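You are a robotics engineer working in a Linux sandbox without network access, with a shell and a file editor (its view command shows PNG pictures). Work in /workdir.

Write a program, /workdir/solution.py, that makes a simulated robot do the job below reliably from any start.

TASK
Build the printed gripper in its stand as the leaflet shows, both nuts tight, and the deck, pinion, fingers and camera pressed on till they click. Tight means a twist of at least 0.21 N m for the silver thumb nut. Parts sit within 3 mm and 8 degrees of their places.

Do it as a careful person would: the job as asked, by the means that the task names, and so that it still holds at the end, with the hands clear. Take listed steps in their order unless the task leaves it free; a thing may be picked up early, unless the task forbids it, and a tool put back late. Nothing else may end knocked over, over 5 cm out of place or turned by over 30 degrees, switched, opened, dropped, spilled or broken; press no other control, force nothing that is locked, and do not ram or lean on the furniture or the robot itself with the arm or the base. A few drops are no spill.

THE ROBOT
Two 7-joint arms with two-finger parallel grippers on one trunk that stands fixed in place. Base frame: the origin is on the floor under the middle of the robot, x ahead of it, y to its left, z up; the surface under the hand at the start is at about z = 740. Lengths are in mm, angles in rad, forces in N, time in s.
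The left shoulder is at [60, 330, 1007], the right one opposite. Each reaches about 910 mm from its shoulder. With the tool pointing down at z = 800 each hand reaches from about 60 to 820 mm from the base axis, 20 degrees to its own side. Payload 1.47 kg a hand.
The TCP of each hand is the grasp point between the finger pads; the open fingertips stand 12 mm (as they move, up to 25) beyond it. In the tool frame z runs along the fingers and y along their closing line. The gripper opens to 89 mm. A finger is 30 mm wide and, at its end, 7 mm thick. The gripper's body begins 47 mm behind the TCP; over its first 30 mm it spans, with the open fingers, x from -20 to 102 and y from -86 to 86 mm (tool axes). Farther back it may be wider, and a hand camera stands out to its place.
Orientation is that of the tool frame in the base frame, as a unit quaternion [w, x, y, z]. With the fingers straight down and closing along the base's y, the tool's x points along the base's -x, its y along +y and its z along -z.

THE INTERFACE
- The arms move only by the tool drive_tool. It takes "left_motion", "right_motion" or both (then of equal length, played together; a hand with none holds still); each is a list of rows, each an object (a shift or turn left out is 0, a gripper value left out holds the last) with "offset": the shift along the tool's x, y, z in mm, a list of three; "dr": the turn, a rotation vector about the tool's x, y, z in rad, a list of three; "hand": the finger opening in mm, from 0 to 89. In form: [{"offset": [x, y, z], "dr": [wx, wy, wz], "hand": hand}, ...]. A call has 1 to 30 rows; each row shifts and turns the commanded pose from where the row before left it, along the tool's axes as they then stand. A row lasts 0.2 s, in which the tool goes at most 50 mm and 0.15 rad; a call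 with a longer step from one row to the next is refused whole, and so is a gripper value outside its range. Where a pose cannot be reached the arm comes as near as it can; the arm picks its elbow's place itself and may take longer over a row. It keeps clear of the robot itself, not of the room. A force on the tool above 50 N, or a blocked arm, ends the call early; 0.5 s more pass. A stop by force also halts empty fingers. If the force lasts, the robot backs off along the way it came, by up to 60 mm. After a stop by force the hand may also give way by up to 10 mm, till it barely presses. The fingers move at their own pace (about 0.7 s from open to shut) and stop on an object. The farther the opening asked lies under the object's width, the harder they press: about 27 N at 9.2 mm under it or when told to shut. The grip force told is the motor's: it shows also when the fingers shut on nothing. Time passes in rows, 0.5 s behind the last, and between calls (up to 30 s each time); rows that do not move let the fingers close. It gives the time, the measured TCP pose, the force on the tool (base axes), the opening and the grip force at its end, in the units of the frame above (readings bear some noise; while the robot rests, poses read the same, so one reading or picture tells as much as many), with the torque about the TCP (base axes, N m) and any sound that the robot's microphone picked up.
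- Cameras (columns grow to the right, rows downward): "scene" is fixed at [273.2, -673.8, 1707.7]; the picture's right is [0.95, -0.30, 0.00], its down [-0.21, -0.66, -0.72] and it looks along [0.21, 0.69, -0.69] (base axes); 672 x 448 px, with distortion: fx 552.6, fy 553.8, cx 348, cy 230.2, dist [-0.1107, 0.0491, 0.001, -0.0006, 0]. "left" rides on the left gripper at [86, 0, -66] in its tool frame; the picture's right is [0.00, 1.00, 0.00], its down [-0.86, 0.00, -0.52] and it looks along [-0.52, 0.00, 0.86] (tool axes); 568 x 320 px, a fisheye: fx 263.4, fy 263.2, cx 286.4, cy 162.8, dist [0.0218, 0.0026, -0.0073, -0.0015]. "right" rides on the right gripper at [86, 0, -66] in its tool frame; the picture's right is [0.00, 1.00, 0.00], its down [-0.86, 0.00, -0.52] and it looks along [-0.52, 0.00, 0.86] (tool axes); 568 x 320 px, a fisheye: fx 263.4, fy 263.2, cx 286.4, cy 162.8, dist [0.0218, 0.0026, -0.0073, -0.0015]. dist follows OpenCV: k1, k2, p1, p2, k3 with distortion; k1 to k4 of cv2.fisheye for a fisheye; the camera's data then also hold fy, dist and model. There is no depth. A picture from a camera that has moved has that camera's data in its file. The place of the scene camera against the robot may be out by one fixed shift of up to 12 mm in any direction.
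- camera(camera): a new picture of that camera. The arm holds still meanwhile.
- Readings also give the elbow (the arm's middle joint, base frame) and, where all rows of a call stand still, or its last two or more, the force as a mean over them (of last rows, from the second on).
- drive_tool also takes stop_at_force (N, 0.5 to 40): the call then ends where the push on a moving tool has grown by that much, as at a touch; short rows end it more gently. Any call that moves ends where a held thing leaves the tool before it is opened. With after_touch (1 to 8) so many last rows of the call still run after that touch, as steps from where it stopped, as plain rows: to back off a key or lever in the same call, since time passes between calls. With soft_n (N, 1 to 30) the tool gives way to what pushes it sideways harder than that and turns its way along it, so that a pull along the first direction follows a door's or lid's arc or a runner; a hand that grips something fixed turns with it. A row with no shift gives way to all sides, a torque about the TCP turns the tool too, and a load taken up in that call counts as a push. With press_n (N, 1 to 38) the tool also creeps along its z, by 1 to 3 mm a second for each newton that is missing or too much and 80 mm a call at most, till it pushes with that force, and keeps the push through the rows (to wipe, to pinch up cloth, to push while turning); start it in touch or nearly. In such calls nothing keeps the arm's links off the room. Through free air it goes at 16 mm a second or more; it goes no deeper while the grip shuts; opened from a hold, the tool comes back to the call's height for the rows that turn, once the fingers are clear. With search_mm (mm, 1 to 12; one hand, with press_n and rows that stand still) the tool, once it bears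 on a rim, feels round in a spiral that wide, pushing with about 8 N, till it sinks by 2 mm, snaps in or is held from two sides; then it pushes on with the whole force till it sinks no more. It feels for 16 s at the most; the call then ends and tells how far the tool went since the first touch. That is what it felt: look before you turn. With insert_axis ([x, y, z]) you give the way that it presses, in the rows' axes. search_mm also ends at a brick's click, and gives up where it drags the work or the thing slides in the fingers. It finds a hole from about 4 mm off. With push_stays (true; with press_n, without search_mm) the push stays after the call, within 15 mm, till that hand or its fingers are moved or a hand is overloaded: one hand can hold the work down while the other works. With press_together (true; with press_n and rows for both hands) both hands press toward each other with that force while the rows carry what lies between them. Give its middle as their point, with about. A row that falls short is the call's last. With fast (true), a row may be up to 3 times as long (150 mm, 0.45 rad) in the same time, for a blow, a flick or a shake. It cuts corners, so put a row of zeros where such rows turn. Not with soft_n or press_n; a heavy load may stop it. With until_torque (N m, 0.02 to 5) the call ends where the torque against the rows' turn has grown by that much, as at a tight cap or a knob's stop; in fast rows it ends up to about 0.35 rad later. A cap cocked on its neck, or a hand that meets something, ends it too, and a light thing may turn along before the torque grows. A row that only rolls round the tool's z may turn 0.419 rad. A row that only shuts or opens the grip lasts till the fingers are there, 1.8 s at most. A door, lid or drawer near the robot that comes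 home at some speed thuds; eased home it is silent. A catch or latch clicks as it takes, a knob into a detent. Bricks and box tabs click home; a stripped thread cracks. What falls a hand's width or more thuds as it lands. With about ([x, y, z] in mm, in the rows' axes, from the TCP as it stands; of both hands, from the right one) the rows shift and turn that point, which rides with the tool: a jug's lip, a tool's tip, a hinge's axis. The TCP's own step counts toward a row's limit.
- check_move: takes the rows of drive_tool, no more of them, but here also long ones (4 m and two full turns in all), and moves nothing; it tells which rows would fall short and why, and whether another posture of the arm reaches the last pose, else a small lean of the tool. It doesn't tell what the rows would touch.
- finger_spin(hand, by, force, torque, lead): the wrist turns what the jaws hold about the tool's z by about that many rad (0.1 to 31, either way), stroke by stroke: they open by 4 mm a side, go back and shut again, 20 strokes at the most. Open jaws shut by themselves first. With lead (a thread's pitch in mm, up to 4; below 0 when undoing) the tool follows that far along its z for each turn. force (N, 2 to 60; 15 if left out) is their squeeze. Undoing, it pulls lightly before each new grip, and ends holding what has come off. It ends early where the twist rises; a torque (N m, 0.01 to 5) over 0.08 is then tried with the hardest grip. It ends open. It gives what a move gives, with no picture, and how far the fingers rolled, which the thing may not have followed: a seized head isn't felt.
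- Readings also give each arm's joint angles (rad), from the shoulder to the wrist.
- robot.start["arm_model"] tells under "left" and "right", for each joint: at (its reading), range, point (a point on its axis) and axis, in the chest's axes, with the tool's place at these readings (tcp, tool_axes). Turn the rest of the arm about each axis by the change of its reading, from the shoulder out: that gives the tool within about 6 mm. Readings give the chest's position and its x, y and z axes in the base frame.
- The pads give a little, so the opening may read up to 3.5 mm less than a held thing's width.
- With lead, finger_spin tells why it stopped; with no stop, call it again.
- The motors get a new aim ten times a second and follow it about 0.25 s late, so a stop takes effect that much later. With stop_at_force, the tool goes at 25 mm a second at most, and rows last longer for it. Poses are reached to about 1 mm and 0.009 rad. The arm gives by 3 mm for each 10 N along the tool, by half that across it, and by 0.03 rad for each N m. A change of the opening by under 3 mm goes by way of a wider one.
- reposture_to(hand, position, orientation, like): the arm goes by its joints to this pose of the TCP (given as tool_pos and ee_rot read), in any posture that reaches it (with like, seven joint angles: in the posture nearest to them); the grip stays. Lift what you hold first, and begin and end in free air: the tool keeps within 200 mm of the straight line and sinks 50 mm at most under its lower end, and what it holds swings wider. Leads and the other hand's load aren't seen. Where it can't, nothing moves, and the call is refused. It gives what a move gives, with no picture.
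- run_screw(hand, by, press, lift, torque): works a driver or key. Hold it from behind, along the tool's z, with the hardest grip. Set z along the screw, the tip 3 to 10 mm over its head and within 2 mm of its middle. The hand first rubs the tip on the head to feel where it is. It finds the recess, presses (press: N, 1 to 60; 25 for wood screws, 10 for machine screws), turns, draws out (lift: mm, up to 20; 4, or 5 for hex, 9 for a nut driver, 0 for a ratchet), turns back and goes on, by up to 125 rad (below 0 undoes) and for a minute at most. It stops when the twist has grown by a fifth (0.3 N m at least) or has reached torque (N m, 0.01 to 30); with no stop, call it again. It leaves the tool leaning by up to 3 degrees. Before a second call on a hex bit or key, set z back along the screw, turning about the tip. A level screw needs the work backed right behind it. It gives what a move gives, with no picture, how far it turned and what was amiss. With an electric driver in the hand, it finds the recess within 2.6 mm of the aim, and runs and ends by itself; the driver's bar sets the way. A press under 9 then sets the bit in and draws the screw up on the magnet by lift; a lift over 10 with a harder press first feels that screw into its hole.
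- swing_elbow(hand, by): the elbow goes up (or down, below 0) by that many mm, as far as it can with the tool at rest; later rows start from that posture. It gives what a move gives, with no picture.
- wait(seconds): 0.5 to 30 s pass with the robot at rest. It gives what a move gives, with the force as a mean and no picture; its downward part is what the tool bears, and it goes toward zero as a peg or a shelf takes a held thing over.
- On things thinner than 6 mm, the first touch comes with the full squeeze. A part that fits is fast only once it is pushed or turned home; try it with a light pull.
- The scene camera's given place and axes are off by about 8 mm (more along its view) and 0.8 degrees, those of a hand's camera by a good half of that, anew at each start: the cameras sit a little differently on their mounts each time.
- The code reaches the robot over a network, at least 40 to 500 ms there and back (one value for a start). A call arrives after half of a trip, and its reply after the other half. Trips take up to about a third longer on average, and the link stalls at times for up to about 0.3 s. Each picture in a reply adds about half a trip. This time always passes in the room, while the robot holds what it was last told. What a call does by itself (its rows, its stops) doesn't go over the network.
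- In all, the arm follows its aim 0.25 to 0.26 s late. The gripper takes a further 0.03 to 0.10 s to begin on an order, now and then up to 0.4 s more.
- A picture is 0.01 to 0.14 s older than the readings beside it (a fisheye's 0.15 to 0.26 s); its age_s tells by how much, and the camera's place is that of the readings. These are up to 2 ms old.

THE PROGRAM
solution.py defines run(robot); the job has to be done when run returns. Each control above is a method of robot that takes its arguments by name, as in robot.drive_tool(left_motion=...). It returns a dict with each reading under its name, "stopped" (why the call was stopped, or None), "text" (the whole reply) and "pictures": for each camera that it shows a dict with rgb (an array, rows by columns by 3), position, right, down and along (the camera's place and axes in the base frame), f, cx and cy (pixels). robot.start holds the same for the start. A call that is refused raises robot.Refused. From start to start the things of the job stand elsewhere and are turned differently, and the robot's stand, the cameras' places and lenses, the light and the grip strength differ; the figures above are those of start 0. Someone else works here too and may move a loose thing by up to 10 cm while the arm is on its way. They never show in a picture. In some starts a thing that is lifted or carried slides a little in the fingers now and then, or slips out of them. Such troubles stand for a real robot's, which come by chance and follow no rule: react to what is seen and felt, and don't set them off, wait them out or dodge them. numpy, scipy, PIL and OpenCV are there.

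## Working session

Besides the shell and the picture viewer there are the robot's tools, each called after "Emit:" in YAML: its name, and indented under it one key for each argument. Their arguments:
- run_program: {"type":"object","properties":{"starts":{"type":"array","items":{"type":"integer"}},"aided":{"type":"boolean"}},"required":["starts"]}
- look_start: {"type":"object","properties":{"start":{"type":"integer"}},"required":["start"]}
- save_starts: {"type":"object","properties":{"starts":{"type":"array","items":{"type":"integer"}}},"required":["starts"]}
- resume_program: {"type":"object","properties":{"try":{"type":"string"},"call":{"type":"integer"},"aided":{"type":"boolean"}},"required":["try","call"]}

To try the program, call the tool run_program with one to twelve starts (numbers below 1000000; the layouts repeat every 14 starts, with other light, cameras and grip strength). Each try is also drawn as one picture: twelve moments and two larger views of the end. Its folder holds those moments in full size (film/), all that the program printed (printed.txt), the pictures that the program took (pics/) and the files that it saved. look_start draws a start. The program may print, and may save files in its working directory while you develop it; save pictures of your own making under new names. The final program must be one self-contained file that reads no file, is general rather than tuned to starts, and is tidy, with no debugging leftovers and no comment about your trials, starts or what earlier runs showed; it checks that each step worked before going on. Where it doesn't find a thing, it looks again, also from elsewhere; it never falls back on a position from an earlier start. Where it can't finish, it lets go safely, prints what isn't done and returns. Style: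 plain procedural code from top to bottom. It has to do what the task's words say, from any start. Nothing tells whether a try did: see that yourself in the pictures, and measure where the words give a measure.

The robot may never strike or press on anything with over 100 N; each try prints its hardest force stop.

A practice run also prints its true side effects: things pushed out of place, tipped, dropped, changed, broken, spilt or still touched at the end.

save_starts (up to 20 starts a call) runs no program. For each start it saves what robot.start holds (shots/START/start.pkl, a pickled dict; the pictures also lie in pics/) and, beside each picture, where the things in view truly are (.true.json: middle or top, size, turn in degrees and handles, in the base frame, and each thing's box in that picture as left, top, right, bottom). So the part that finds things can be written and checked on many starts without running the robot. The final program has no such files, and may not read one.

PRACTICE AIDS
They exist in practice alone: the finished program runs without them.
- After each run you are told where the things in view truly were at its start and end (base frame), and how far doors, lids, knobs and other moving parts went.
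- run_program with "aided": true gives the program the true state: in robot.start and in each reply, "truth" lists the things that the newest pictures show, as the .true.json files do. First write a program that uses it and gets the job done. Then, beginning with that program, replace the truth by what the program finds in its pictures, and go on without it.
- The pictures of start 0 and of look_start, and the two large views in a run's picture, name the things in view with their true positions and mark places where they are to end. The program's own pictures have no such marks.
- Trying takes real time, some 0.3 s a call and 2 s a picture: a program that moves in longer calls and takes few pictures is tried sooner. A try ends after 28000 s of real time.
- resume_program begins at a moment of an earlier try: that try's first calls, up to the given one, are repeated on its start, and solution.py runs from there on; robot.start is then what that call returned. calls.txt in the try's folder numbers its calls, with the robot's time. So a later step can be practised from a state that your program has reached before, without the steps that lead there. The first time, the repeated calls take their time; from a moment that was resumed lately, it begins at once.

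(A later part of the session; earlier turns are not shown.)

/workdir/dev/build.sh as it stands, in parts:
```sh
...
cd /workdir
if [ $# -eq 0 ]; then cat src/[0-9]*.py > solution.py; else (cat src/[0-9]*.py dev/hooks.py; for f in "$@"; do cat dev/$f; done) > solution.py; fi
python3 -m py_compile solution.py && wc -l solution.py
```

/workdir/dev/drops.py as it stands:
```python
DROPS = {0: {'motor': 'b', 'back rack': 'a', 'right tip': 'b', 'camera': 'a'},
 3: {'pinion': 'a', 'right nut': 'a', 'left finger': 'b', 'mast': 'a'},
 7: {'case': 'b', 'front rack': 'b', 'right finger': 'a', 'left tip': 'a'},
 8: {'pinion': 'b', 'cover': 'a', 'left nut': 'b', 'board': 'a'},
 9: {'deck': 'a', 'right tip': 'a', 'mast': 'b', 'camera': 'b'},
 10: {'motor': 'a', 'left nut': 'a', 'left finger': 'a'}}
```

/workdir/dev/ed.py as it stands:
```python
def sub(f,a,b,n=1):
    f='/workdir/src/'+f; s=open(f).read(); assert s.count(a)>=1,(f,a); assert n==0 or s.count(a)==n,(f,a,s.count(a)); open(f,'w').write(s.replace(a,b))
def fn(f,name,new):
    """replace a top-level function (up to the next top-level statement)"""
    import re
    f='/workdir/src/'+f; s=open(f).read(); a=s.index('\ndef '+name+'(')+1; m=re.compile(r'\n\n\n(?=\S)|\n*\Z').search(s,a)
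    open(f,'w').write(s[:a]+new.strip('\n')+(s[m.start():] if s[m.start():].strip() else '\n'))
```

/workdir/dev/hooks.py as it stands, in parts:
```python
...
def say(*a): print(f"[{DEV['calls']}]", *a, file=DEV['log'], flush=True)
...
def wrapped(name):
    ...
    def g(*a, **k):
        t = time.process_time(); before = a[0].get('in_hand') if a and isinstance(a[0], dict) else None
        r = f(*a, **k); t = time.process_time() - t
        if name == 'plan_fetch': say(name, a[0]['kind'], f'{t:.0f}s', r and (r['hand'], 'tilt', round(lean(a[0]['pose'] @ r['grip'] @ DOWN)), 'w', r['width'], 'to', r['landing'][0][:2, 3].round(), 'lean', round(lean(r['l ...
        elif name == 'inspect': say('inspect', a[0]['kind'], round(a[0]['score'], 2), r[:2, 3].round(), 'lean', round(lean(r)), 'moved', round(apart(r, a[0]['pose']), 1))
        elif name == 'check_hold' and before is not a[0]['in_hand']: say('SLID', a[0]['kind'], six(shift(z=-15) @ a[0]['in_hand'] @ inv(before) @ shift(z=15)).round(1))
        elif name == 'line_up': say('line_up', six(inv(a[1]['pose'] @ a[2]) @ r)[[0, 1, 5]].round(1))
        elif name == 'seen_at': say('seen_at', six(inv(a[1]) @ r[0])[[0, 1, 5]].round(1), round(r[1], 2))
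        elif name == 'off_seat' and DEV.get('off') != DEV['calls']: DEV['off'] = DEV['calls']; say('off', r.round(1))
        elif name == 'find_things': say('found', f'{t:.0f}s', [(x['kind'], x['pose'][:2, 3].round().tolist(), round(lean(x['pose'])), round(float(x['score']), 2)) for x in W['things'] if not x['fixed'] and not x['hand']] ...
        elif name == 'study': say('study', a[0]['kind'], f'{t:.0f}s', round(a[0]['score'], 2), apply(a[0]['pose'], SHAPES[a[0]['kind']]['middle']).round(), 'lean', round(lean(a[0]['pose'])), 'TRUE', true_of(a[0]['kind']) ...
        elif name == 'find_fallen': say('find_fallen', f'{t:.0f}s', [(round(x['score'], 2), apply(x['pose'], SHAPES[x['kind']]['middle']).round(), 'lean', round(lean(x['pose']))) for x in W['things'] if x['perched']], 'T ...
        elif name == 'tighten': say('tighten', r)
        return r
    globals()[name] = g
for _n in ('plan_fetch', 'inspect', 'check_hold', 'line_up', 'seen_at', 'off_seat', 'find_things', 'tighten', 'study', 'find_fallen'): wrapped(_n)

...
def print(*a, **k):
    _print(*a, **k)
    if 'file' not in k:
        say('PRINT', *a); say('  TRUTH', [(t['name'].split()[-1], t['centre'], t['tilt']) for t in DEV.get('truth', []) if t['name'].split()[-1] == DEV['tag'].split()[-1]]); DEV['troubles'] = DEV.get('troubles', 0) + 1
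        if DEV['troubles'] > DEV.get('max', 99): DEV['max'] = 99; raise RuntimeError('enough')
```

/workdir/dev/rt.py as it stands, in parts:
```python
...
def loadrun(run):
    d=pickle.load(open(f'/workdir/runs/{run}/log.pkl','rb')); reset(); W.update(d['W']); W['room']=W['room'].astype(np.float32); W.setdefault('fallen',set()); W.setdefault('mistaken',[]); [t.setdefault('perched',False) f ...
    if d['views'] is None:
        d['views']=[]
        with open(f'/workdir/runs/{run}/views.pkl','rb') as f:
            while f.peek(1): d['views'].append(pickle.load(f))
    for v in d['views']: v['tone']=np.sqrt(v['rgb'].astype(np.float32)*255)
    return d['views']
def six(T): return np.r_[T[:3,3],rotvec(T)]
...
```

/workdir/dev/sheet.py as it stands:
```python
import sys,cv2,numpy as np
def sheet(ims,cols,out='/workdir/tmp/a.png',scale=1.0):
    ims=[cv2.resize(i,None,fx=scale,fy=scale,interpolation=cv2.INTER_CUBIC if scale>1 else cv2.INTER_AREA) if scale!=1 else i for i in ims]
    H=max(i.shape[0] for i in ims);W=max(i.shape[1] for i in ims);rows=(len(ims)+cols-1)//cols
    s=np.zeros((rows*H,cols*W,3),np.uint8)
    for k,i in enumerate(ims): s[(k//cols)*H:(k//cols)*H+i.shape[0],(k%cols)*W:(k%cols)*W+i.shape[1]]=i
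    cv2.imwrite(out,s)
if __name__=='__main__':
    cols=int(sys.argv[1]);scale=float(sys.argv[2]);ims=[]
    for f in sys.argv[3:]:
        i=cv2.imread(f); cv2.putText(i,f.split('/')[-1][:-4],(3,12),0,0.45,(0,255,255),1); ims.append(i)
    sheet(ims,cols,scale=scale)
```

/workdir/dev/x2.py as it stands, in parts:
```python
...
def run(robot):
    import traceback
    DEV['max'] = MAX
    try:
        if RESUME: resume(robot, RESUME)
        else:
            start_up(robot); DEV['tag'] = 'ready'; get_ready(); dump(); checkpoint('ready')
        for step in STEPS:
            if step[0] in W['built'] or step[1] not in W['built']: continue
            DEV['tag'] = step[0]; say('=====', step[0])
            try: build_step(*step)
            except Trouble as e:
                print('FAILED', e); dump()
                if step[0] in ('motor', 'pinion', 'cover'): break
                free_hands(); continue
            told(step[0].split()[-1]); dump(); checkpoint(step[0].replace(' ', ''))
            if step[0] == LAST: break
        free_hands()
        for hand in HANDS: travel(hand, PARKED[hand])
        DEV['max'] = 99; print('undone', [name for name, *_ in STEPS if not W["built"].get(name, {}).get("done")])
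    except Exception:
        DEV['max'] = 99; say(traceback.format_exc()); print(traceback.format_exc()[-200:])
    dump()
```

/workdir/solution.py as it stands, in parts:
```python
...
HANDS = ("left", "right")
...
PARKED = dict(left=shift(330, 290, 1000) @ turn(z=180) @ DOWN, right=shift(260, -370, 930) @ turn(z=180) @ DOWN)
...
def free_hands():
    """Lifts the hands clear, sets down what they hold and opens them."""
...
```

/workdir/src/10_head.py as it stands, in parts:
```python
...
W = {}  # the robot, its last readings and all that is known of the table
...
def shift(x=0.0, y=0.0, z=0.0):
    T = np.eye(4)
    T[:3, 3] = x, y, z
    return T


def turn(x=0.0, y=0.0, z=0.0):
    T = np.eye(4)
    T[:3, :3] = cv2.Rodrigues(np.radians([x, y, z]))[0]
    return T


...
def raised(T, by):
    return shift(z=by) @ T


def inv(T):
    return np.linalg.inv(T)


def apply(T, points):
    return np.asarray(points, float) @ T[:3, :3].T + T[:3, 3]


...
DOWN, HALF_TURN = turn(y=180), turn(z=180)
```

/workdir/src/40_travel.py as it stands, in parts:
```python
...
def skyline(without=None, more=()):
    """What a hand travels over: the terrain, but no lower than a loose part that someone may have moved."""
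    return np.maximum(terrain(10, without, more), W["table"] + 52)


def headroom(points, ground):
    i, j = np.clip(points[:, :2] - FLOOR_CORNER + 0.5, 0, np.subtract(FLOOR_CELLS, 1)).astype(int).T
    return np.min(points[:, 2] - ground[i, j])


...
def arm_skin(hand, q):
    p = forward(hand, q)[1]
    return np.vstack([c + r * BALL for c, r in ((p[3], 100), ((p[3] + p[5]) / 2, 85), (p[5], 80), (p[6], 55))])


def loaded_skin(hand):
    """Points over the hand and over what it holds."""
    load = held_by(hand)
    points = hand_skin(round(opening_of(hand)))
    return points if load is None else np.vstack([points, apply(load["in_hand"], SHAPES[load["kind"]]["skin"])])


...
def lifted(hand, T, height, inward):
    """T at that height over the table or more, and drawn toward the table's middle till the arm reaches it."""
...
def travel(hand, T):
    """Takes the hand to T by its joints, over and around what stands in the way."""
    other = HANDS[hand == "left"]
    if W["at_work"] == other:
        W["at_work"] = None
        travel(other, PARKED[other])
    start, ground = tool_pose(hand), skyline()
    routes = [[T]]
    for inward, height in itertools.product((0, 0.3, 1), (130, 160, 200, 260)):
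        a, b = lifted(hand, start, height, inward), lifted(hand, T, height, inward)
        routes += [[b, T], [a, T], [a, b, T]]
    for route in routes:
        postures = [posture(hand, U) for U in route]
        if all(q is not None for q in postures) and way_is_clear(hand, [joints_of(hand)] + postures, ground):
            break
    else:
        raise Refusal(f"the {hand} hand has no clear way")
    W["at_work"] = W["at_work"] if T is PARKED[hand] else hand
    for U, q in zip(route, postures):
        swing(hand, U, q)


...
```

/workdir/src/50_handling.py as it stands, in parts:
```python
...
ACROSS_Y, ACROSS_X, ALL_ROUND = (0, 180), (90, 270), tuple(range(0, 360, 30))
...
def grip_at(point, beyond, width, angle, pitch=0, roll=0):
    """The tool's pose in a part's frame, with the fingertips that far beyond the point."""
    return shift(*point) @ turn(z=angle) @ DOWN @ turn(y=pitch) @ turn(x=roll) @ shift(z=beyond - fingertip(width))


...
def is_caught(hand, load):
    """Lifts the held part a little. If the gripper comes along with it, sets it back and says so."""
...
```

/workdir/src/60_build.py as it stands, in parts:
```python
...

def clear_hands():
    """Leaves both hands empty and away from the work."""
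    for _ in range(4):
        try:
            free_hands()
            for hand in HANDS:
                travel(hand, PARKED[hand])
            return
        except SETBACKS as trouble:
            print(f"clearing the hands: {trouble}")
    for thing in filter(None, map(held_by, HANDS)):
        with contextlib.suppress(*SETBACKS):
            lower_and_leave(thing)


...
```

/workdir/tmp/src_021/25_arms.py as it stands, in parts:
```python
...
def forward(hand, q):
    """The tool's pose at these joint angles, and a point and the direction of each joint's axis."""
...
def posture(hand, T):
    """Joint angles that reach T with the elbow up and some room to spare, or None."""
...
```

```bash
cd /workdir/dev; sed -n '/===== board/,/===== mast/p' ../runs/021_start12/dev.txt | cut -c1-200 | sed -n '52,80p'; cat > k9.py <<'E'
from rt import *
import rt
V=loadrun('021_start12')
v=[v for v in V if v['tag'].endswith('board')]
for i in (1,2):
    print(v[i]['tag'],six(v[i]['tool']))
th=[t for t in v[2]['things'] if t['kind']=='board'][0]; W['things']=v[2]['things']
print(th['hand'],six(th['in_hand']))
start=raised(v[1]['tool'],68)
board = shift(450, 0, W["table"] + 170)
board = board if (board @ inv(th["in_hand"]))[1, 2] > 0 else board @ HALF_TURN
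T=board@inv(th['in_hand']); print(T.round(2)); print(start.round(2))
q0=posture('right',start); q1=posture('right',T); print(q0,q1, W['arms']['right']['range'])
W['read']={'right_grip_width':36}
g=skyline()
if q1 is not None:
  for inward,height in itertools.product((0,.3,1),(130,160,200,260)):
    a,b=lifted('right',start,height,inward),lifted('right',T,height,inward); P=[q0,posture('right',a),posture('right',b),q1]
    print(inward,height,[None if p is None else p.round(1).tolist() for p in P[1:3]], all(p is not None for p in P) and [round(min(headroom(np.vstack([apply(forward('right', q)[0], loaded_skin('right')[::3]), arm_skin('right', q)]), g) for q in np.linspace(x,y,30)[1:-1])) for x,y in zip(P,P[1:])])
E
python3 k9.py
```

```text
[561]   drive r n=17 {'stop_at_force': 8} [434.8, 10.4, 766.5] F [0.8, -0.7, 0.2] M [0.02, -0.02, 0.02] w 47.7 0.2  
[562]   drive r n=1  [434.8, 10.4, 766.6] F [-0.1, -0.3, 0.3] M [0.02, 0.0, 0.03] w 35.9 24.5  
[564]   picture 118:board
[565]   drive r n=7  [435.9, 9.9, 835.2] F [-0.3, -0.7, -0.3] M [-0.03, -0.01, 0.01] w 35.9 24.4  
[566]   drive l n=1  [328.7, 289.1, 999.7] F [-0.8, 0.6, 0.1] M [0.0, 0.02, 0.01] w 50.1 0.0  
[567]   repos r n=0  [436.0, 10.2, 940.7] F [-0.2, -0.5, 0.8] M [0.02, -0.03, 0.04] w 35.9 24.6  
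[568]   repos r n=0  [450.2, -19.5, 911.5] F [-0.1, 0.2, 0.2] M [0.03, 0.0, 0.05] w 35.9 24.0  
[570]   picture 119:board
[571]   repos l n=0  [448.5, -10.2, 1048.3] F [-0.5, 0.6, -0.1] M [0.02, 0.02, 0.0] w 50.1 0.1  
[572]   drive l n=3  [448.6, -9.1, 994.0] F [0.2, -0.2, 0.2] M [0.01, -0.02, 0.0] w 50.1 0.0  
[574]   picture 120:board
[575]   drive l n=1  [450.9, -8.0, 990.2] F [0.7, 0.1, 0.4] M [0.05, 0.05, 0.0] w 50.1 0.1  
[576]   drive l n=11 {'stop_at_force': 5} [451.0, -8.7, 960.0] F [0.7, -0.5, 0.7] M [-0.03, 0.0, -0.01] w 50.1 0.0  
[577]   drive l n=1  [450.7, -8.8, 960.3] F [-1.3, -0.9, 0.4] M [-0.04, 0.03, -0.04] w 36.2 25.2  
[578]   drive r n=1  [450.3, -19.5, 911.5] F [0.5, 0.2, -0.4] M [0.0, 0.03, -0.03] w 51.8 0.1  
[579]   drive r n=4  [450.3, -90.7, 913.1] F [-0.2, 0.5, 0.2] M [0.05, -0.02, 0.01] w 51.8 0.0  
[581]   picture 121:board
[582]   repos r n=0  [260.4, -369.7, 930.3] F [0.4, 0.1, 0.1] M [0.0, -0.04, -0.01] w 51.8 0.0  
[583]   repos l n=0  [653.0, 139.9, 939.3] F [0.1, 0.3, -0.5] M [-0.01, 0.0, -0.01] w 36.2 25.6  
[584]   repos l n=0  [652.8, 139.6, 884.6] F [-1.5, -0.1, 0.6] M [-0.04, 0.0, 0.0] w 36.2 25.1  
[586]   picture 122:board
[586] line_up [ 0.3 -0.3 -0.2]
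[587]   drive l n=7 {'stop_at_force': 5} [652.9, 140.9, 858.7] F [-0.7, -0.3, -0.3] M [-0.04, -0.01, 0.0] w 36.2 25.6  
[588]   drive l n=23 {'stop_at_force': 5} [653.4, 139.5, 852.9] F [-1.1, -0.1, 1.3] M [-0.03, 0.0, -0.01] w 36.2 25.9 row 12: TOUCH 
[588] off [ 0.9 -0.1 11.6]
[589]   drive l n=7 {'press_n': 10, 'soft_n': 2} [656.5, 139.7, 851.2] F [2.0, 0.7, 9.9] M [0.1, -0.02, -0.01] w 36.2 25.5  
[590]   repos l n=0  [656.1, 139.6, 851.7] F [-1.5, 0.1, 1.6] M [0.0, 0.1, 0.02] w 36.2 25.5  
[590] off [ 4.1  0.  10.3]
[591]   drive l n=2  [656.5, 139.9, 857.6] F [0.1, 0.0, 0.3] M [-0.01, 0.01, 0.0] w 36.2 24.8  
106:board [ 522.06 -124.52  765.22   44.93 -174.24   -0.02]
107:board [ 434.99   10.3   834.12   45.98 -173.94   -0.17]
right [  1.42   0.44  18.54 -69.43 -69.14  69.04]
[[ -0.    -1.    -0.   450.46]
 [ -0.    -0.     1.   -18.53]
 [ -1.     0.    -0.   911.72]
 [  0.     0.     0.     1.  ]]
[[  -0.88   -0.48   -0.    522.06]
 [  -0.48    0.88   -0.   -124.52]
 [   0.      0.     -1.    833.22]
 [   0.      0.      0.      1.  ]]
[ 0.73  0.31 -0.33  2.07  0.14  0.78  2.95] [0.18 0.37 0.   2.35 1.73 1.5  0.42] [[-3.05433, 3.05433], [-2.02458, 2.05949], [-3.05433, 3.05433], [-0.05236, 3.15905], [-3.05433, 3.05433], [-1.65806, 3.10669], [-3.05433, 3.05433]]
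0 130 [[0.8, 0.3, -0.4, 2.0, 0.1, 0.9, 3.0], [0.2, 0.4, 0.0, 2.4, 1.7, 1.5, 0.4]] [18, -3, 10]
0 160 [[0.7, 0.3, -0.3, 2.1, 0.1, 0.8, 3.0], [0.2, 0.4, 0.0, 2.4, 1.7, 1.5, 0.4]] [16, -26, 10]
0 200 [[0.7, 0.3, -0.3, 2.1, 0.1, 0.8, 3.0], [0.2, 0.3, 0.0, 2.4, 1.7, 1.5, 0.5]] [16, -16, 11]
0 260 [[0.7, 0.3, -0.3, 2.1, 0.1, 0.8, 3.0], [0.2, 0.1, 0.0, 2.4, 1.7, 1.5, 0.6]] [16, 2, 14]
0.3 130 [[0.7, 0.3, -0.3, 2.1, 0.1, 0.8, 3.0], [0.1, 0.3, 0.0, 2.4, 1.7, 1.5, 0.4]] [16, -27, 10]
0.3 160 [[0.7, 0.3, -0.3, 2.1, 0.1, 0.8, 3.0], [0.1, 0.3, 0.0, 2.4, 1.7, 1.5, 0.4]] [16, -27, 10]
0.3 200 [[0.7, 0.3, -0.3, 2.1, 0.1, 0.8, 3.0], [0.1, 0.3, 0.0, 2.4, 1.7, 1.5, 0.5]] [16, -16, 11]
0.3 260 [[0.7, 0.3, -0.3, 2.1, 0.1, 0.8, 3.0], [0.1, 0.1, 0.0, 2.4, 1.7, 1.5, 0.6]] [16, 2, 14]
1 130 [[0.7, 0.3, -0.3, 2.1, 0.1, 0.8, 3.0], [-0.0, 0.3, 0.0, 2.4, 1.5, 1.6, 0.4]] [16, -29, 10]
1 160 [[0.7, 0.3, -0.3, 2.1, 0.1, 0.8, 3.0], [-0.0, 0.3, 0.0, 2.4, 1.5, 1.6, 0.4]] [16, -29, 10]
1 200 [[0.7, 0.3, -0.3, 2.1, 0.1, 0.8, 3.0], [-0.0, 0.2, 0.0, 2.5, 1.5, 1.6, 0.5]] [16, -18, 12]
1 260 [[0.7, 0.3, -0.3, 2.1, 0.1, 0.8, 3.0], [-0.0, 0.0, 0.0, 2.5, 1.5, 1.6, 0.6]] [16, 1, 14]
```

```bash
cd /workdir/dev; cat > k9.py <<'E'
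from rt import *
import rt,sys
V=loadrun('021_start12')
v=[v for v in V if v['tag'].endswith('board')]
th=[t for t in v[2]['things'] if t['kind']=='board'][0]; W['things']=v[2]['things']
W['read']={'right_grip_width':36,'left_grip_width':50}; W['at_work']=None
rt.swing=lambda *a:None
for H in (170,200,220):
    board = shift(450, 0, W["table"] + H)
    board = board if (board @ inv(th["in_hand"]))[1, 2] > 0 else board @ HALF_TURN
    T=board@inv(th['in_hand']); bad=[];n=0
    G = max((grip_at((0, 10, 28), 4, 36, angle) for angle in ACROSS_X), key=lambda G: (board @ G)[1, 0])
    for (x,y),yaw in itertools.product(((520,-125),(400,-200),(700,-150),(470,20),(400,150)),range(0,360,20)):
        start=shift(x,y,833)@turn(z=yaw)@DOWN; q=posture('right',start)
        if q is None: continue
        n+=1; rt.tool_pose=lambda h:start; rt.joints_of=lambda h:q; W['at_work']=None
        try: travel('right',T)
        except Refusal: bad.append((x,y,yaw))
    print(H,n,len(bad),bad, 'left',posture('left',raised(board@G,90)),posture('left',board@G))
E
python3 k9.py
```

```text
170 89 0 [] left [ 0.72  0.13  0.    1.65 -0.    1.36  2.29] [ 0.72  0.16  0.    1.86 -0.    1.11  2.29]
200 89 0 [] left [ 0.72  0.14  0.    1.56 -0.    1.45  2.29] [ 0.72  0.14  0.    1.8  -0.    1.19  2.29]
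220 89 0 [] left [ 0.72  0.15  0.    1.49 -0.    1.51  2.29] [ 0.72  0.14  0.    1.76 -0.    1.25  2.29]
```

```bash
cd /workdir/dev; sed -i 's/range(0,360,20)/list(range(0,70,3))+list(range(70,360,25))/; s/(170,200,220)/(170,200)/' k9.py; python3 k9.py; python3 - <<'E'
from ed import *
sub('40_travel.py','(130, 160, 200, 260)','(130, 160, 200, 260, 320)')
sub('50_handling.py','W["table"] + 170','W["table"] + 200')
E
python3 k9.py
```

```text
170 174 3 [(520, -125, 27), (520, -125, 30), (470, 20, 39)] left [ 0.72  0.13  0.    1.65 -0.    1.36  2.29] [ 0.72  0.16  0.    1.86 -0.    1.11  2.29]
200 174 2 [(520, -125, 27), (470, 20, 39)] left [ 0.72  0.14  0.    1.56 -0.    1.45  2.29] [ 0.72  0.14  0.    1.8  -0.    1.19  2.29]
170 174 0 [] left [ 0.72  0.13  0.    1.65 -0.    1.36  2.29] [ 0.72  0.16  0.    1.86 -0.    1.11  2.29]
200 174 0 [] left [ 0.72  0.14  0.    1.56 -0.    1.45  2.29] [ 0.72  0.14  0.    1.8  -0.    1.19  2.29]
```

```bash
cd /workdir/dev; python3 - <<'E'
from ed import *
sub('50_handling.py','W["table"] + 200','W["table"] + 190')
s=open('hooks.py').read()
s=s.replace("        elif name == 'tighten': say('tighten', r)","        elif name == 'tighten': say('tighten', r)\n        elif name == 'is_caught': say('is_caught', r, round(a[1], 1), [(k, W['read'][k]) for k in W['read'] if k.startswith('left') and 'force' in k])\n        elif name == 'find_stand': say('find_stand', r, [six(W['camera_error'][h]).round(1) for h in HANDS])")
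s=s.replace("'study', 'find_fallen')","'study', 'find_fallen', 'is_caught', 'find_stand')")
open('hooks.py','w').write(s)
s=open('x2.py').read()
s=s.replace("""        free_hands()
        for hand in HANDS: travel(hand, PARKED[hand])
""","""        clear_hands()
""")
open('x2.py','w').write(s)
E
cp drops.py drops_021.py; echo "DROPS = {}" > drops.py
./go.sh camera; python3 -m pyflakes ../solution.py 2>/dev/null | head; rm -rf ../runs/020_start{0,10,11,12,13,8,9}; df -h /workdir | tail -1
```

```text
1999 solution.py
/dev/vda        252G  4.2G   78G   6% /
```

Emit:
run_program:
  starts: [14,15,16,17,18,19,20,22,24]
  aided: true

```text
start 14: the program ran to its end; ended at 1190 s after 550 calls; force stops 0; side effects: none; picture: runs/022_start14/film.png
truly, at the start (base frame, mm): motor case middle [453.0, 391.0, 764.0], turned 92.0 degrees; stepper motor middle [681.0, 47.0, 770.0], turned -40.0 degrees; deck cover middle [756.0, 124.0, 756.0], turned -88.0 degrees; camera mast middle [766.0, -107.0, 773.0], turned -78.0 degrees; driver board middle [509.0, -21.0, 746.0], turned -180.0 degrees; toothed rack middle [559.0, 35.0, 759.0], turned 11.0 degrees; rubber tip middle [431.0, 187.0, 752.0], turned 28.0 degrees; toothed rack middle [486.0, 84.0, 759.0], turned 2.0 degrees; rubber tip middle [502.0, 270.0, 752.0], turned -103.0 degrees; slide deck middle [708.0, 379.0, 755.0], turned -84.0 degrees; pinion middle [429.0, 294.0, 751.0], turned 73.0 degrees; wrist camera middle [424.0, 98.0, 753.0], turned -171.0 degrees; gripper finger middle [569.0, 297.0, 769.0], turned -104.0 degrees; silver thumb nut middle [567.0, -14.0, 751.0], turned 158.0 degrees; gripper finger middle [408.0, -95.0, 769.0], turned -45.0 degrees; silver thumb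 nut middle [683.0, 112.0, 751.0], turned -18.0 degrees
truly, at the end (base frame, mm): motor case middle [605.0, 140.0, 772.0], turned -90.0 degrees; deck cover middle [606.0, 140.0, 811.0], turned 90.0 degrees; camera mast middle [567.0, 140.0, 823.0], turned -92.0 degrees; driver board middle [641.0, 140.0, 813.0], turned -90.0 degrees; rubber tip middle [607.0, 158.0, 868.0], turned 88.0 degrees; rubber tip middle [603.0, 121.0, 868.0], turned -92.0 degrees; slide deck middle [603.0, 140.0, 805.0], turned -90.0 degrees; pinion middle [605.0, 140.0, 807.0], turned -29.0 degrees; wrist camera middle [567.0, 140.0, 856.0], turned -172.0 degrees; gripper finger middle [613.0, 113.0, 847.0], turned -92.0 degrees; silver thumb nut middle [605.0, 66.0, 825.0], turned -143.0 degrees; gripper finger middle [597.0, 167.0, 847.0], turned 88.0 degrees; silver thumb nut middle [606.0, 214.0, 825.0], turned -18.0 degrees; brown mailer left front ear middle [486.0, -484.0, 741.0], turned to -0.0 degrees (shut 90.0, open 0.0); address label middle [576.0, -285.0, 815.0], turned -90.0 degrees; brown mailer left inner wall middle [575.0, -406.0, 741.0], turned to 0.0 degrees (shut 90.0, open 0.0)
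truly, parts that move: brown mailer left front ear turns from 90 (shut) to 0 (open) degrees: -0 at the start, -0 to -0 on the way, -0 at the end; brown mailer left inner wall turns from 90 (shut) to 0 (open) degrees: 0 at the start, 0 to 0 on the way, 0 at the end
left nut: the nut is not as it was
undone []

start 15: the program ran to its end; ended at 1252 s after 563 calls; force stops 0; side effects: none; picture: runs/022_start15/film.png
truly, at the start (base frame, mm): motor case middle [483.0, 301.0, 764.0], turned 116.0 degrees; stepper motor middle [564.0, 354.0, 770.0], turned 4.0 degrees; deck cover middle [748.0, 122.0, 756.0], turned -96.0 degrees; camera mast middle [695.0, -92.0, 773.0], turned -76.0 degrees; driver board middle [471.0, -23.0, 746.0], turned -169.0 degrees; toothed rack middle [491.0, 408.0, 759.0], turned -46.0 degrees; rubber tip middle [555.0, 251.0, 752.0], turned 106.0 degrees; toothed rack middle [656.0, 70.0, 759.0], turned 137.0 degrees; rubber tip middle [665.0, 211.0, 752.0], turned 54.0 degrees; slide deck middle [715.0, 336.0, 755.0], turned 45.0 degrees; pinion middle [498.0, 118.0, 751.0], turned 91.0 degrees; wrist camera middle [588.0, 20.0, 753.0], turned -8.0 degrees; gripper finger middle [447.0, 200.0, 769.0], turned 69.0 degrees; silver thumb nut middle [500.0, 50.0, 751.0], turned 121.0 degrees; gripper finger middle [516.0, -228.0, 769.0], turned -154.0 degrees; silver thumb nut middle [648.0, -159.0, 751.0], turned -102.0 degrees
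truly, at the end (base frame, mm): deck cover middle [605.0, 140.0, 811.0], turned -90.0 degrees; camera mast middle [568.0, 140.0, 823.0], turned -91.0 degrees; driver board middle [641.0, 139.0, 813.0], turned -90.0 degrees; rubber tip middle [603.0, 121.0, 868.0], turned 90.0 degrees; rubber tip middle [608.0, 159.0, 868.0], turned 90.0 degrees; slide deck middle [603.0, 140.0, 805.0], turned -90.0 degrees; pinion middle [606.0, 140.0, 807.0], turned 178.0 degrees; wrist camera middle [568.0, 140.0, 856.0], turned 77.0 degrees; gripper finger middle [613.0, 112.0, 847.0], turned -90.0 degrees; silver thumb nut middle [605.0, 66.0, 825.0], turned 4.0 degrees; gripper finger middle [598.0, 167.0, 847.0], turned 90.0 degrees; silver thumb nut middle [606.0, 214.0, 825.0], turned -133.0 degrees; brown mailer left front ear middle [486.0, -484.0, 741.0], turned to -0.0 degrees (shut 90.0, open 0.0); address label middle [576.0, -285.0, 815.0], turned -90.0 degrees; brown mailer left inner wall middle [575.0, -406.0, 741.0], turned to 0.0 degrees (shut 90.0, open 0.0); brown mailer front wall middle [485.0, -600.0, 741.0], turned to 0.0 degrees (shut 90.0, open 0.0)
truly, parts that move: brown mailer left front ear turns from 90 (shut) to 0 (open) degrees: -0 at the start, -0 to -0 on the way, -0 at the end; brown mailer left inner wall turns from 90 (shut) to 0 (open) degrees: 0 at the start, 0 to 0 on the way, 0 at the end; brown mailer front wall turns from 90 (shut) to 0 (open) degrees: 0 at the start, 0 to 0 on the way, 0 at the end
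undone []

start 16: the program ran to its end; ended at 1356 s after 692 calls; force stops 0; side effects: none; picture: runs/022_start16/film.png
truly, at the start (base frame, mm): motor case middle [400.0, 363.0, 764.0], turned -155.0 degrees; stepper motor middle [700.0, 533.0, 770.0], turned 150.0 degrees; deck cover middle [747.0, 135.0, 756.0], turned -91.0 degrees; camera mast middle [662.0, 83.0, 773.0], turned -81.0 degrees; driver board middle [444.0, 200.0, 746.0], turned -33.0 degrees; toothed rack middle [551.0, 475.0, 759.0], turned 65.0 degrees; rubber tip middle [436.0, 90.0, 752.0], turned -156.0 degrees; toothed rack middle [593.0, 382.0, 759.0], turned -137.0 degrees; rubber tip middle [330.0, 122.0, 752.0], turned -60.0 degrees; slide deck middle [734.0, 398.0, 755.0], turned -38.0 degrees; pinion middle [537.0, 176.0, 751.0], turned 17.0 degrees; wrist camera middle [645.0, -34.0, 753.0], turned -174.0 degrees; gripper finger middle [370.0, -18.0, 769.0], turned 2.0 degrees; silver thumb nut middle [475.0, 138.0, 751.0], turned 88.0 degrees; gripper finger middle [832.0, -85.0, 769.0], turned 171.0 degrees; silver thumb nut middle [589.0, 75.0, 751.0], turned -130.0 degrees
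truly, at the end (base frame, mm): motor case middle [605.0, 240.0, 772.0], turned -90.0 degrees; deck cover middle [605.0, 240.0, 811.0], turned 90.0 degrees; camera mast middle [567.0, 240.0, 823.0], turned -1.0 degrees; driver board middle [641.0, 240.0, 813.0], turned -90.0 degrees; rubber tip middle [602.0, 220.0, 868.0], turned -89.0 degrees; toothed rack middle [621.0, 231.0, 815.0], turned -90.0 degrees; rubber tip middle [608.0, 258.0, 868.0], turned 90.0 degrees; slide deck middle [602.0, 240.0, 805.0], turned -90.0 degrees; pinion middle [605.0, 240.0, 807.0], turned -30.0 degrees; wrist camera middle [567.0, 240.0, 856.0], turned -76.0 degrees; gripper finger middle [613.0, 213.0, 847.0], turned -89.0 degrees; silver thumb nut middle [605.0, 314.0, 825.0], turned 91.0 degrees; gripper finger middle [597.0, 266.0, 847.0], turned 90.0 degrees; silver thumb nut middle [604.0, 166.0, 825.0], turned 120.0 degrees; brown mailer left front ear middle [486.0, -384.0, 741.0], turned to -0.0 degrees (shut 90.0, open 0.0); brown mailer front wall middle [485.0, -500.0, 741.0], turned to 0.0 degrees (shut 90.0, open 0.0)
truly, parts that move: brown mailer left front ear turns from 90 (shut) to 0 (open) degrees: -0 at the start, -0 to -0 on the way, -0 at the end; brown mailer front wall turns from 90 (shut) to 0 (open) degrees: 0 at the start, 0 to 0 on the way, 0 at the end
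mast: the mast did not go in
camera: the fingers did not shut on the camera
undone []

start 17: the program ran to its end; ended at 1144 s after 542 calls; force stops 0; side effects: none; picture: runs/022_start17/film.png
truly, at the start (base frame, mm): motor case middle [478.0, -11.0, 764.0], turned -84.0 degrees; stepper motor middle [599.0, -37.0, 770.0], turned -49.0 degrees; deck cover middle [782.0, 93.0, 756.0], turned -90.0 degrees; camera mast middle [761.0, -113.0, 773.0], turned -112.0 degrees; driver board middle [677.0, -9.0, 746.0], turned 172.0 degrees; toothed rack middle [503.0, 385.0, 759.0], turned -58.0 degrees; rubber tip middle [526.0, 82.0, 752.0], turned 95.0 degrees; toothed rack middle [396.0, 202.0, 759.0], turned 173.0 degrees; rubber tip middle [698.0, 89.0, 752.0], turned 5.0 degrees; slide deck middle [733.0, 333.0, 755.0], turned -112.0 degrees; pinion middle [438.0, 339.0, 751.0], turned 173.0 degrees; wrist camera middle [763.0, -239.0, 753.0], turned -26.0 degrees; gripper finger middle [626.0, -117.0, 769.0], turned -153.0 degrees; silver thumb nut middle [468.0, 179.0, 751.0], turned -130.0 degrees; gripper finger middle [492.0, 286.0, 769.0], turned 176.0 degrees; silver thumb nut middle [664.0, -183.0, 751.0], turned -66.0 degrees
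truly, at the end (base frame, mm): deck cover middle [605.0, 141.0, 811.0], turned -90.0 degrees; camera mast middle [567.0, 140.0, 823.0], turned -89.0 degrees; driver board middle [642.0, 140.0, 813.0], turned -90.0 degrees; rubber tip middle [602.0, 121.0, 868.0], turned -89.0 degrees; toothed rack middle [620.0, 131.0, 815.0], turned -90.0 degrees; rubber tip middle [607.0, 158.0, 868.0], turned 90.0 degrees; slide deck middle [602.0, 140.0, 805.0], turned -90.0 degrees; pinion middle [604.0, 140.0, 807.0], turned -90.0 degrees; wrist camera middle [567.0, 140.0, 856.0], turned -26.0 degrees; gripper finger middle [597.0, 167.0, 847.0], turned 90.0 degrees; silver thumb nut middle [605.0, 66.0, 825.0], turned -71.0 degrees; gripper finger middle [612.0, 113.0, 847.0], turned -89.0 degrees; silver thumb nut middle [604.0, 214.0, 825.0], turned -95.0 degrees; brown mailer left front ear middle [486.0, -484.0, 741.0], turned to -0.0 degrees (shut 90.0, open 0.0); address label middle [576.0, -285.0, 815.0], turned -90.0 degrees; brown mailer left inner wall middle [575.0, -406.0, 741.0], turned to 0.0 degrees (shut 90.0, open 0.0)
truly, parts that move: brown mailer left front ear turns from 90 (shut) to 0 (open) degrees: -0 at the start, -0 to -0 on the way, -0 at the end; brown mailer left inner wall turns from 90 (shut) to 0 (open) degrees: 0 at the start, 0 to 0 on the way, 0 at the end
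undone []

start 18: the program ran to its end; ended at 1322 s after 588 calls; force stops 0; side effects: none; picture: runs/022_start18/film.png
truly, at the start (base frame, mm): motor case middle [480.0, 154.0, 764.0], turned 152.0 degrees; stepper motor middle [485.0, 417.0, 770.0], turned 14.0 degrees; deck cover middle [753.0, 86.0, 756.0], turned -93.0 degrees; camera mast middle [662.0, -67.0, 773.0], turned -83.0 degrees; driver board middle [778.0, -51.0, 746.0], turned 2.0 degrees; toothed rack middle [420.0, 244.0, 759.0], turned 100.0 degrees; rubber tip middle [730.0, -149.0, 752.0], turned 117.0 degrees; toothed rack middle [591.0, 23.0, 759.0], turned 56.0 degrees; rubber tip middle [661.0, -175.0, 752.0], turned 175.0 degrees; slide deck middle [602.0, 321.0, 755.0], turned 68.0 degrees; pinion middle [733.0, 342.0, 751.0], turned -23.0 degrees; wrist camera middle [650.0, 52.0, 753.0], turned -137.0 degrees; gripper finger middle [574.0, -61.0, 769.0], turned 27.0 degrees; silver thumb nut middle [736.0, 210.0, 751.0], turned 177.0 degrees; gripper finger middle [480.0, -99.0, 769.0], turned 80.0 degrees; silver thumb nut middle [483.0, 18.0, 751.0], turned 96.0 degrees
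truly, at the end (base frame, mm): motor case middle [605.0, 140.0, 772.0], turned -90.0 degrees; deck cover middle [605.0, 140.0, 811.0], turned -90.0 degrees; camera mast middle [567.0, 140.0, 823.0], turned -91.0 degrees; driver board middle [643.0, 140.0, 813.0], turned -90.0 degrees; rubber tip middle [603.0, 121.0, 868.0], turned 90.0 degrees; rubber tip middle [608.0, 159.0, 868.0], turned 91.0 degrees; slide deck middle [603.0, 140.0, 805.0], turned -90.0 degrees; pinion middle [605.0, 140.0, 807.0], turned 59.0 degrees; wrist camera middle [567.0, 140.0, 856.0], turned -136.0 degrees; gripper finger middle [613.0, 113.0, 847.0], turned -90.0 degrees; silver thumb nut middle [605.0, 214.0, 825.0], turned -145.0 degrees; gripper finger middle [598.0, 167.0, 847.0], turned 91.0 degrees; silver thumb nut middle [605.0, 66.0, 825.0], turned -19.0 degrees; brown mailer left front ear middle [486.0, -484.0, 741.0], turned to -0.0 degrees (shut 90.0, open 0.0); address label middle [576.0, -285.0, 815.0], turned -90.0 degrees; brown mailer left inner wall middle [575.0, -406.0, 741.0], turned to 0.0 degrees (shut 90.0, open 0.0)
truly, parts that move: brown mailer left front ear turns from 90 (shut) to 0 (open) degrees: -0 at the start, -0 to -0 on the way, -0 at the end; brown mailer left inner wall turns from 90 (shut) to 0 (open) degrees: 0 at the start, 0 to 0 on the way, 0 at the end
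undone []

start 19: the program ran to its end; ended at 1421 s after 614 calls; force stops 0; side effects: none; picture: runs/022_start19/film.png
truly, at the start (base frame, mm): motor case middle [461.0, 175.0, 764.0], turned 109.0 degrees; stepper motor middle [469.0, -3.0, 770.0], turned -90.0 degrees; deck cover middle [789.0, 105.0, 756.0], turned -95.0 degrees; camera mast middle [797.0, -132.0, 773.0], turned -81.0 degrees; driver board middle [622.0, 277.0, 746.0], turned -58.0 degrees; toothed rack middle [399.0, 355.0, 759.0], turned 25.0 degrees; rubber tip middle [715.0, -43.0, 752.0], turned 55.0 degrees; toothed rack middle [555.0, 41.0, 759.0], turned -160.0 degrees; rubber tip middle [693.0, -132.0, 752.0], turned 133.0 degrees; slide deck middle [745.0, 355.0, 755.0], turned -78.0 degrees; pinion middle [587.0, 412.0, 751.0], turned 144.0 degrees; wrist camera middle [694.0, 177.0, 753.0], turned -84.0 degrees; gripper finger middle [397.0, 164.0, 769.0], turned -179.0 degrees; silver thumb nut middle [721.0, 43.0, 751.0], turned -178.0 degrees; gripper finger middle [431.0, 90.0, 769.0], turned -56.0 degrees; silver thumb nut middle [628.0, 9.0, 751.0], turned -15.0 degrees
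truly, at the end (base frame, mm): deck cover middle [604.0, 140.0, 811.0], turned 91.0 degrees; camera mast middle [567.0, 140.0, 823.0], turned -87.0 degrees; driver board middle [641.0, 140.0, 813.0], turned -90.0 degrees; rubber tip middle [602.0, 121.0, 868.0], turned -90.0 degrees; rubber tip middle [607.0, 158.0, 868.0], turned -90.0 degrees; slide deck middle [602.0, 140.0, 805.0], turned -90.0 degrees; pinion middle [604.0, 140.0, 807.0], turned 121.0 degrees; wrist camera middle [567.0, 140.0, 856.0], turned -88.0 degrees; gripper finger middle [596.0, 167.0, 847.0], turned 90.0 degrees; silver thumb nut middle [604.0, 214.0, 825.0], turned -148.0 degrees; gripper finger middle [613.0, 114.0, 847.0], turned -90.0 degrees; silver thumb nut middle [605.0, 66.0, 825.0], turned 40.0 degrees; brown mailer left front ear middle [486.0, -484.0, 741.0], turned to -0.0 degrees (shut 90.0, open 0.0); address label middle [576.0, -285.0, 815.0], turned -90.0 degrees; brown mailer left inner wall middle [575.0, -406.0, 741.0], turned to 0.0 degrees (shut 90.0, open 0.0); brown mailer front wall middle [485.0, -600.0, 741.0], turned to 0.0 degrees (shut 90.0, open 0.0)
truly, parts that move: brown mailer left front ear turns from 90 (shut) to 0 (open) degrees: -0 at the start, -0 to -0 on the way, -0 at the end; brown mailer left inner wall turns from 90 (shut) to 0 (open) degrees: 0 at the start, 0 to 0 on the way, 0 at the end; brown mailer front wall turns from 90 (shut) to 0 (open) degrees: 0 at the start, 0 to 0 on the way, 0 at the end
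case: the tip is not as it was
undone []

start 20: the program ran to its end; ended at 2017 s after 1287 calls; force stops 0; side effects: none; picture: runs/022_start20/film.png
truly, at the start (base frame, mm): motor case middle [391.0, 235.0, 764.0], turned -72.0 degrees; stepper motor middle [645.0, 313.0, 770.0], turned 17.0 degrees; deck cover middle [779.0, 110.0, 756.0], turned -89.0 degrees; camera mast middle [680.0, -164.0, 773.0], turned -70.0 degrees; driver board middle [422.0, -64.0, 746.0], turned -56.0 degrees; toothed rack middle [539.0, 349.0, 759.0], turned 126.0 degrees; rubber tip middle [361.0, -63.0, 752.0], turned 179.0 degrees; toothed rack middle [714.0, 61.0, 759.0], turned 66.0 degrees; rubber tip middle [526.0, -15.0, 752.0], turned -88.0 degrees; slide deck middle [758.0, 370.0, 755.0], turned 113.0 degrees; pinion middle [449.0, 134.0, 751.0], turned -59.0 degrees; wrist camera middle [494.0, -118.0, 753.0], turned -5.0 degrees; gripper finger middle [576.0, -4.0, 769.0], turned 121.0 degrees; silver thumb nut middle [547.0, -100.0, 751.0], turned 139.0 degrees; gripper finger middle [373.0, 2.0, 769.0], turned -149.0 degrees; silver thumb nut middle [508.0, 211.0, 751.0], turned 98.0 degrees
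truly, at the end (base frame, mm): motor case middle [605.0, 140.0, 772.0], turned -90.0 degrees; stepper motor middle [605.0, 139.0, 783.0], turned -91.0 degrees; deck cover middle [371.0, 161.0, 742.0], turned -90.0 degrees; camera mast middle [680.0, -164.0, 773.0], turned -70.0 degrees; driver board middle [422.0, -64.0, 746.0], turned -56.0 degrees; toothed rack middle [589.0, 148.0, 815.0], turned 90.0 degrees; rubber tip middle [361.0, -63.0, 752.0], turned 179.0 degrees; toothed rack middle [622.0, 144.0, 821.0], turned -90.0 degrees; rubber tip middle [526.0, -15.0, 752.0], turned -88.0 degrees; slide deck middle [603.0, 139.0, 805.0], turned -90.0 degrees; pinion middle [605.0, 139.0, 807.0], turned -150.0 degrees; wrist camera middle [494.0, -118.0, 753.0], turned -5.0 degrees; gripper finger middle [576.0, -4.0, 769.0], turned 121.0 degrees; silver thumb nut middle [547.0, -100.0, 751.0], turned 139.0 degrees; gripper finger middle [373.0, 2.0, 769.0], turned -149.0 degrees; silver thumb nut middle [508.0, 211.0, 751.0], turned 98.0 degrees
cover: the cover did not go in
cover: the cover did not go in
cover: the cover did not go in
cover: the cover did not go in
cover: the cover did not go in
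cover: the cover did not go in
cover: the cover did not go in
FAILED the cover could not be put in
undone ['cover', 'right nut', 'left nut', 'right finger', 'left finger', 'right tip', 'left tip', 'board', 'mast', 'camera']

start 22: the program ran to its end; ended at 1023 s after 602 calls; force stops 0; side effects: none; picture: runs/022_start22/film.png
truly, at the start (base frame, mm): motor case middle [525.0, 357.0, 764.0], turned -149.0 degrees; stepper motor middle [530.0, 289.0, 770.0], turned -9.0 degrees; deck cover middle [785.0, 215.0, 756.0], turned -91.0 degrees; camera mast middle [712.0, -78.0, 773.0], turned -115.0 degrees; driver board middle [734.0, 71.0, 746.0], turned 40.0 degrees; toothed rack middle [456.0, 448.0, 759.0], turned 12.0 degrees; rubber tip middle [701.0, 240.0, 752.0], turned 61.0 degrees; toothed rack middle [601.0, 382.0, 759.0], turned -122.0 degrees; rubber tip middle [339.0, 109.0, 752.0], turned 118.0 degrees; slide deck middle [753.0, 411.0, 755.0], turned -102.0 degrees; pinion middle [658.0, 549.0, 751.0], turned -118.0 degrees; wrist camera middle [706.0, 170.0, 753.0], turned -90.0 degrees; gripper finger middle [424.0, 213.0, 769.0], turned 176.0 degrees; silver thumb nut middle [531.0, -66.0, 751.0], turned -85.0 degrees; gripper finger middle [612.0, 85.0, 769.0], turned 75.0 degrees; silver thumb nut middle [615.0, 135.0, 751.0], turned 0.0 degrees
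truly, at the end (base frame, mm): motor case middle [605.0, 240.0, 772.0], turned -91.0 degrees; stepper motor middle [605.0, 240.0, 783.0], turned -90.0 degrees; deck cover middle [499.0, -22.0, 742.0], turned -163.0 degrees; camera mast middle [712.0, -78.0, 773.0], turned -115.0 degrees; driver board middle [471.0, 120.0, 746.0], turned 30.0 degrees; toothed rack middle [588.0, 250.0, 815.0], turned 89.0 degrees; rubber tip middle [701.0, 240.0, 752.0], turned 61.0 degrees; toothed rack middle [621.0, 231.0, 815.0], turned -91.0 degrees; rubber tip middle [339.0, 109.0, 752.0], turned 118.0 degrees; slide deck middle [602.0, 240.0, 805.0], turned -91.0 degrees; pinion middle [605.0, 240.0, 807.0], turned -2.0 degrees; wrist camera middle [706.0, 170.0, 753.0], turned -90.0 degrees; gripper finger middle [424.0, 213.0, 769.0], turned 176.0 degrees; silver thumb nut middle [531.0, -66.0, 751.0], turned -85.0 degrees; gripper finger middle [612.0, 85.0, 769.0], turned 75.0 degrees; silver thumb nut middle [491.0, 21.0, 751.0], turned -2.0 degrees
pinion: the pinion slipped out of the fingers
cover: the cover slipped out of the fingers
cover: the cover slipped out of the fingers
cover: no hand can take the cover as it lies
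cover: no hand can take the cover as it lies
cover: no hand can take the cover as it lies
cover: no hand can take the cover as it lies
cover: no hand can take the cover as it lies
FAILED the cover could not be put in
undone ['cover', 'right nut', 'left nut', 'right finger', 'left finger', 'right tip', 'left tip', 'board', 'mast', 'camera']

start 24: the program ran to its end; ended at 1338 s after 567 calls; force stops 0; side effects: none; picture: runs/022_start24/film.png
truly, at the start (base frame, mm): motor case middle [541.0, 462.0, 764.0], turned -28.0 degrees; stepper motor middle [653.0, 350.0, 770.0], turned 150.0 degrees; deck cover middle [750.0, 199.0, 756.0], turned -74.0 degrees; camera mast middle [690.0, -63.0, 773.0], turned -85.0 degrees; driver board middle [624.0, -60.0, 746.0], turned -74.0 degrees; toothed rack middle [385.0, 202.0, 759.0], turned -32.0 degrees; rubber tip middle [625.0, 17.0, 752.0], turned -145.0 degrees; toothed rack middle [506.0, 224.0, 759.0], turned 173.0 degrees; rubber tip middle [390.0, 125.0, 752.0], turned 83.0 degrees; slide deck middle [748.0, 429.0, 755.0], turned -89.0 degrees; pinion middle [554.0, 537.0, 751.0], turned 78.0 degrees; wrist camera middle [549.0, 147.0, 753.0], turned -33.0 degrees; gripper finger middle [773.0, 59.0, 769.0], turned -170.0 degrees; silver thumb nut middle [562.0, 24.0, 751.0], turned -87.0 degrees; gripper finger middle [441.0, -27.0, 769.0], turned 131.0 degrees; silver thumb nut middle [803.0, -42.0, 751.0], turned -24.0 degrees
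truly, at the end (base frame, mm): deck cover middle [606.0, 240.0, 811.0], turned 90.0 degrees; camera mast middle [567.0, 239.0, 823.0], turned -88.0 degrees; driver board middle [643.0, 240.0, 813.0], turned -90.0 degrees; rubber tip middle [603.0, 220.0, 868.0], turned -89.0 degrees; rubber tip middle [608.0, 259.0, 868.0], turned 90.0 degrees; slide deck middle [603.0, 240.0, 805.0], turned -90.0 degrees; pinion middle [605.0, 240.0, 807.0], turned 180.0 degrees; wrist camera middle [567.0, 239.0, 856.0], turned 120.0 degrees; gripper finger middle [598.0, 267.0, 847.0], turned 90.0 degrees; silver thumb nut middle [606.0, 166.0, 825.0], turned 153.0 degrees; gripper finger middle [613.0, 213.0, 847.0], turned -89.0 degrees; silver thumb nut middle [605.0, 314.0, 825.0], turned -15.0 degrees; brown mailer left front ear middle [486.0, -384.0, 741.0], turned to -0.0 degrees (shut 90.0, open 0.0); brown mailer front wall middle [485.0, -500.0, 741.0], turned to 0.0 degrees (shut 90.0, open 0.0); brown mailer left outer wall middle [575.0, -375.0, 741.0], turned to -0.0 degrees (shut 90.0, open 0.0); brown mailer left wall top middle [575.0, -340.0, 741.0], turned to 0.0 degrees (shut 90.0, open 0.0)
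truly, parts that move: brown mailer left front ear turns from 90 (shut) to 0 (open) degrees: -0 at the start, -0 to -0 on the way, -0 at the end; brown mailer front wall turns from 90 (shut) to 0 (open) degrees: 0 at the start, 0 to 0 on the way, 0 at the end; brown mailer left outer wall turns from 90 (shut) to 0 (open) degrees: -0 at the start, -0 to -0 on the way, -0 at the end; brown mailer left wall top turns from 90 (shut) to 0 (open) degrees: 0 at the start, 0 to 0 on the way, 0 at the end
undone []
```

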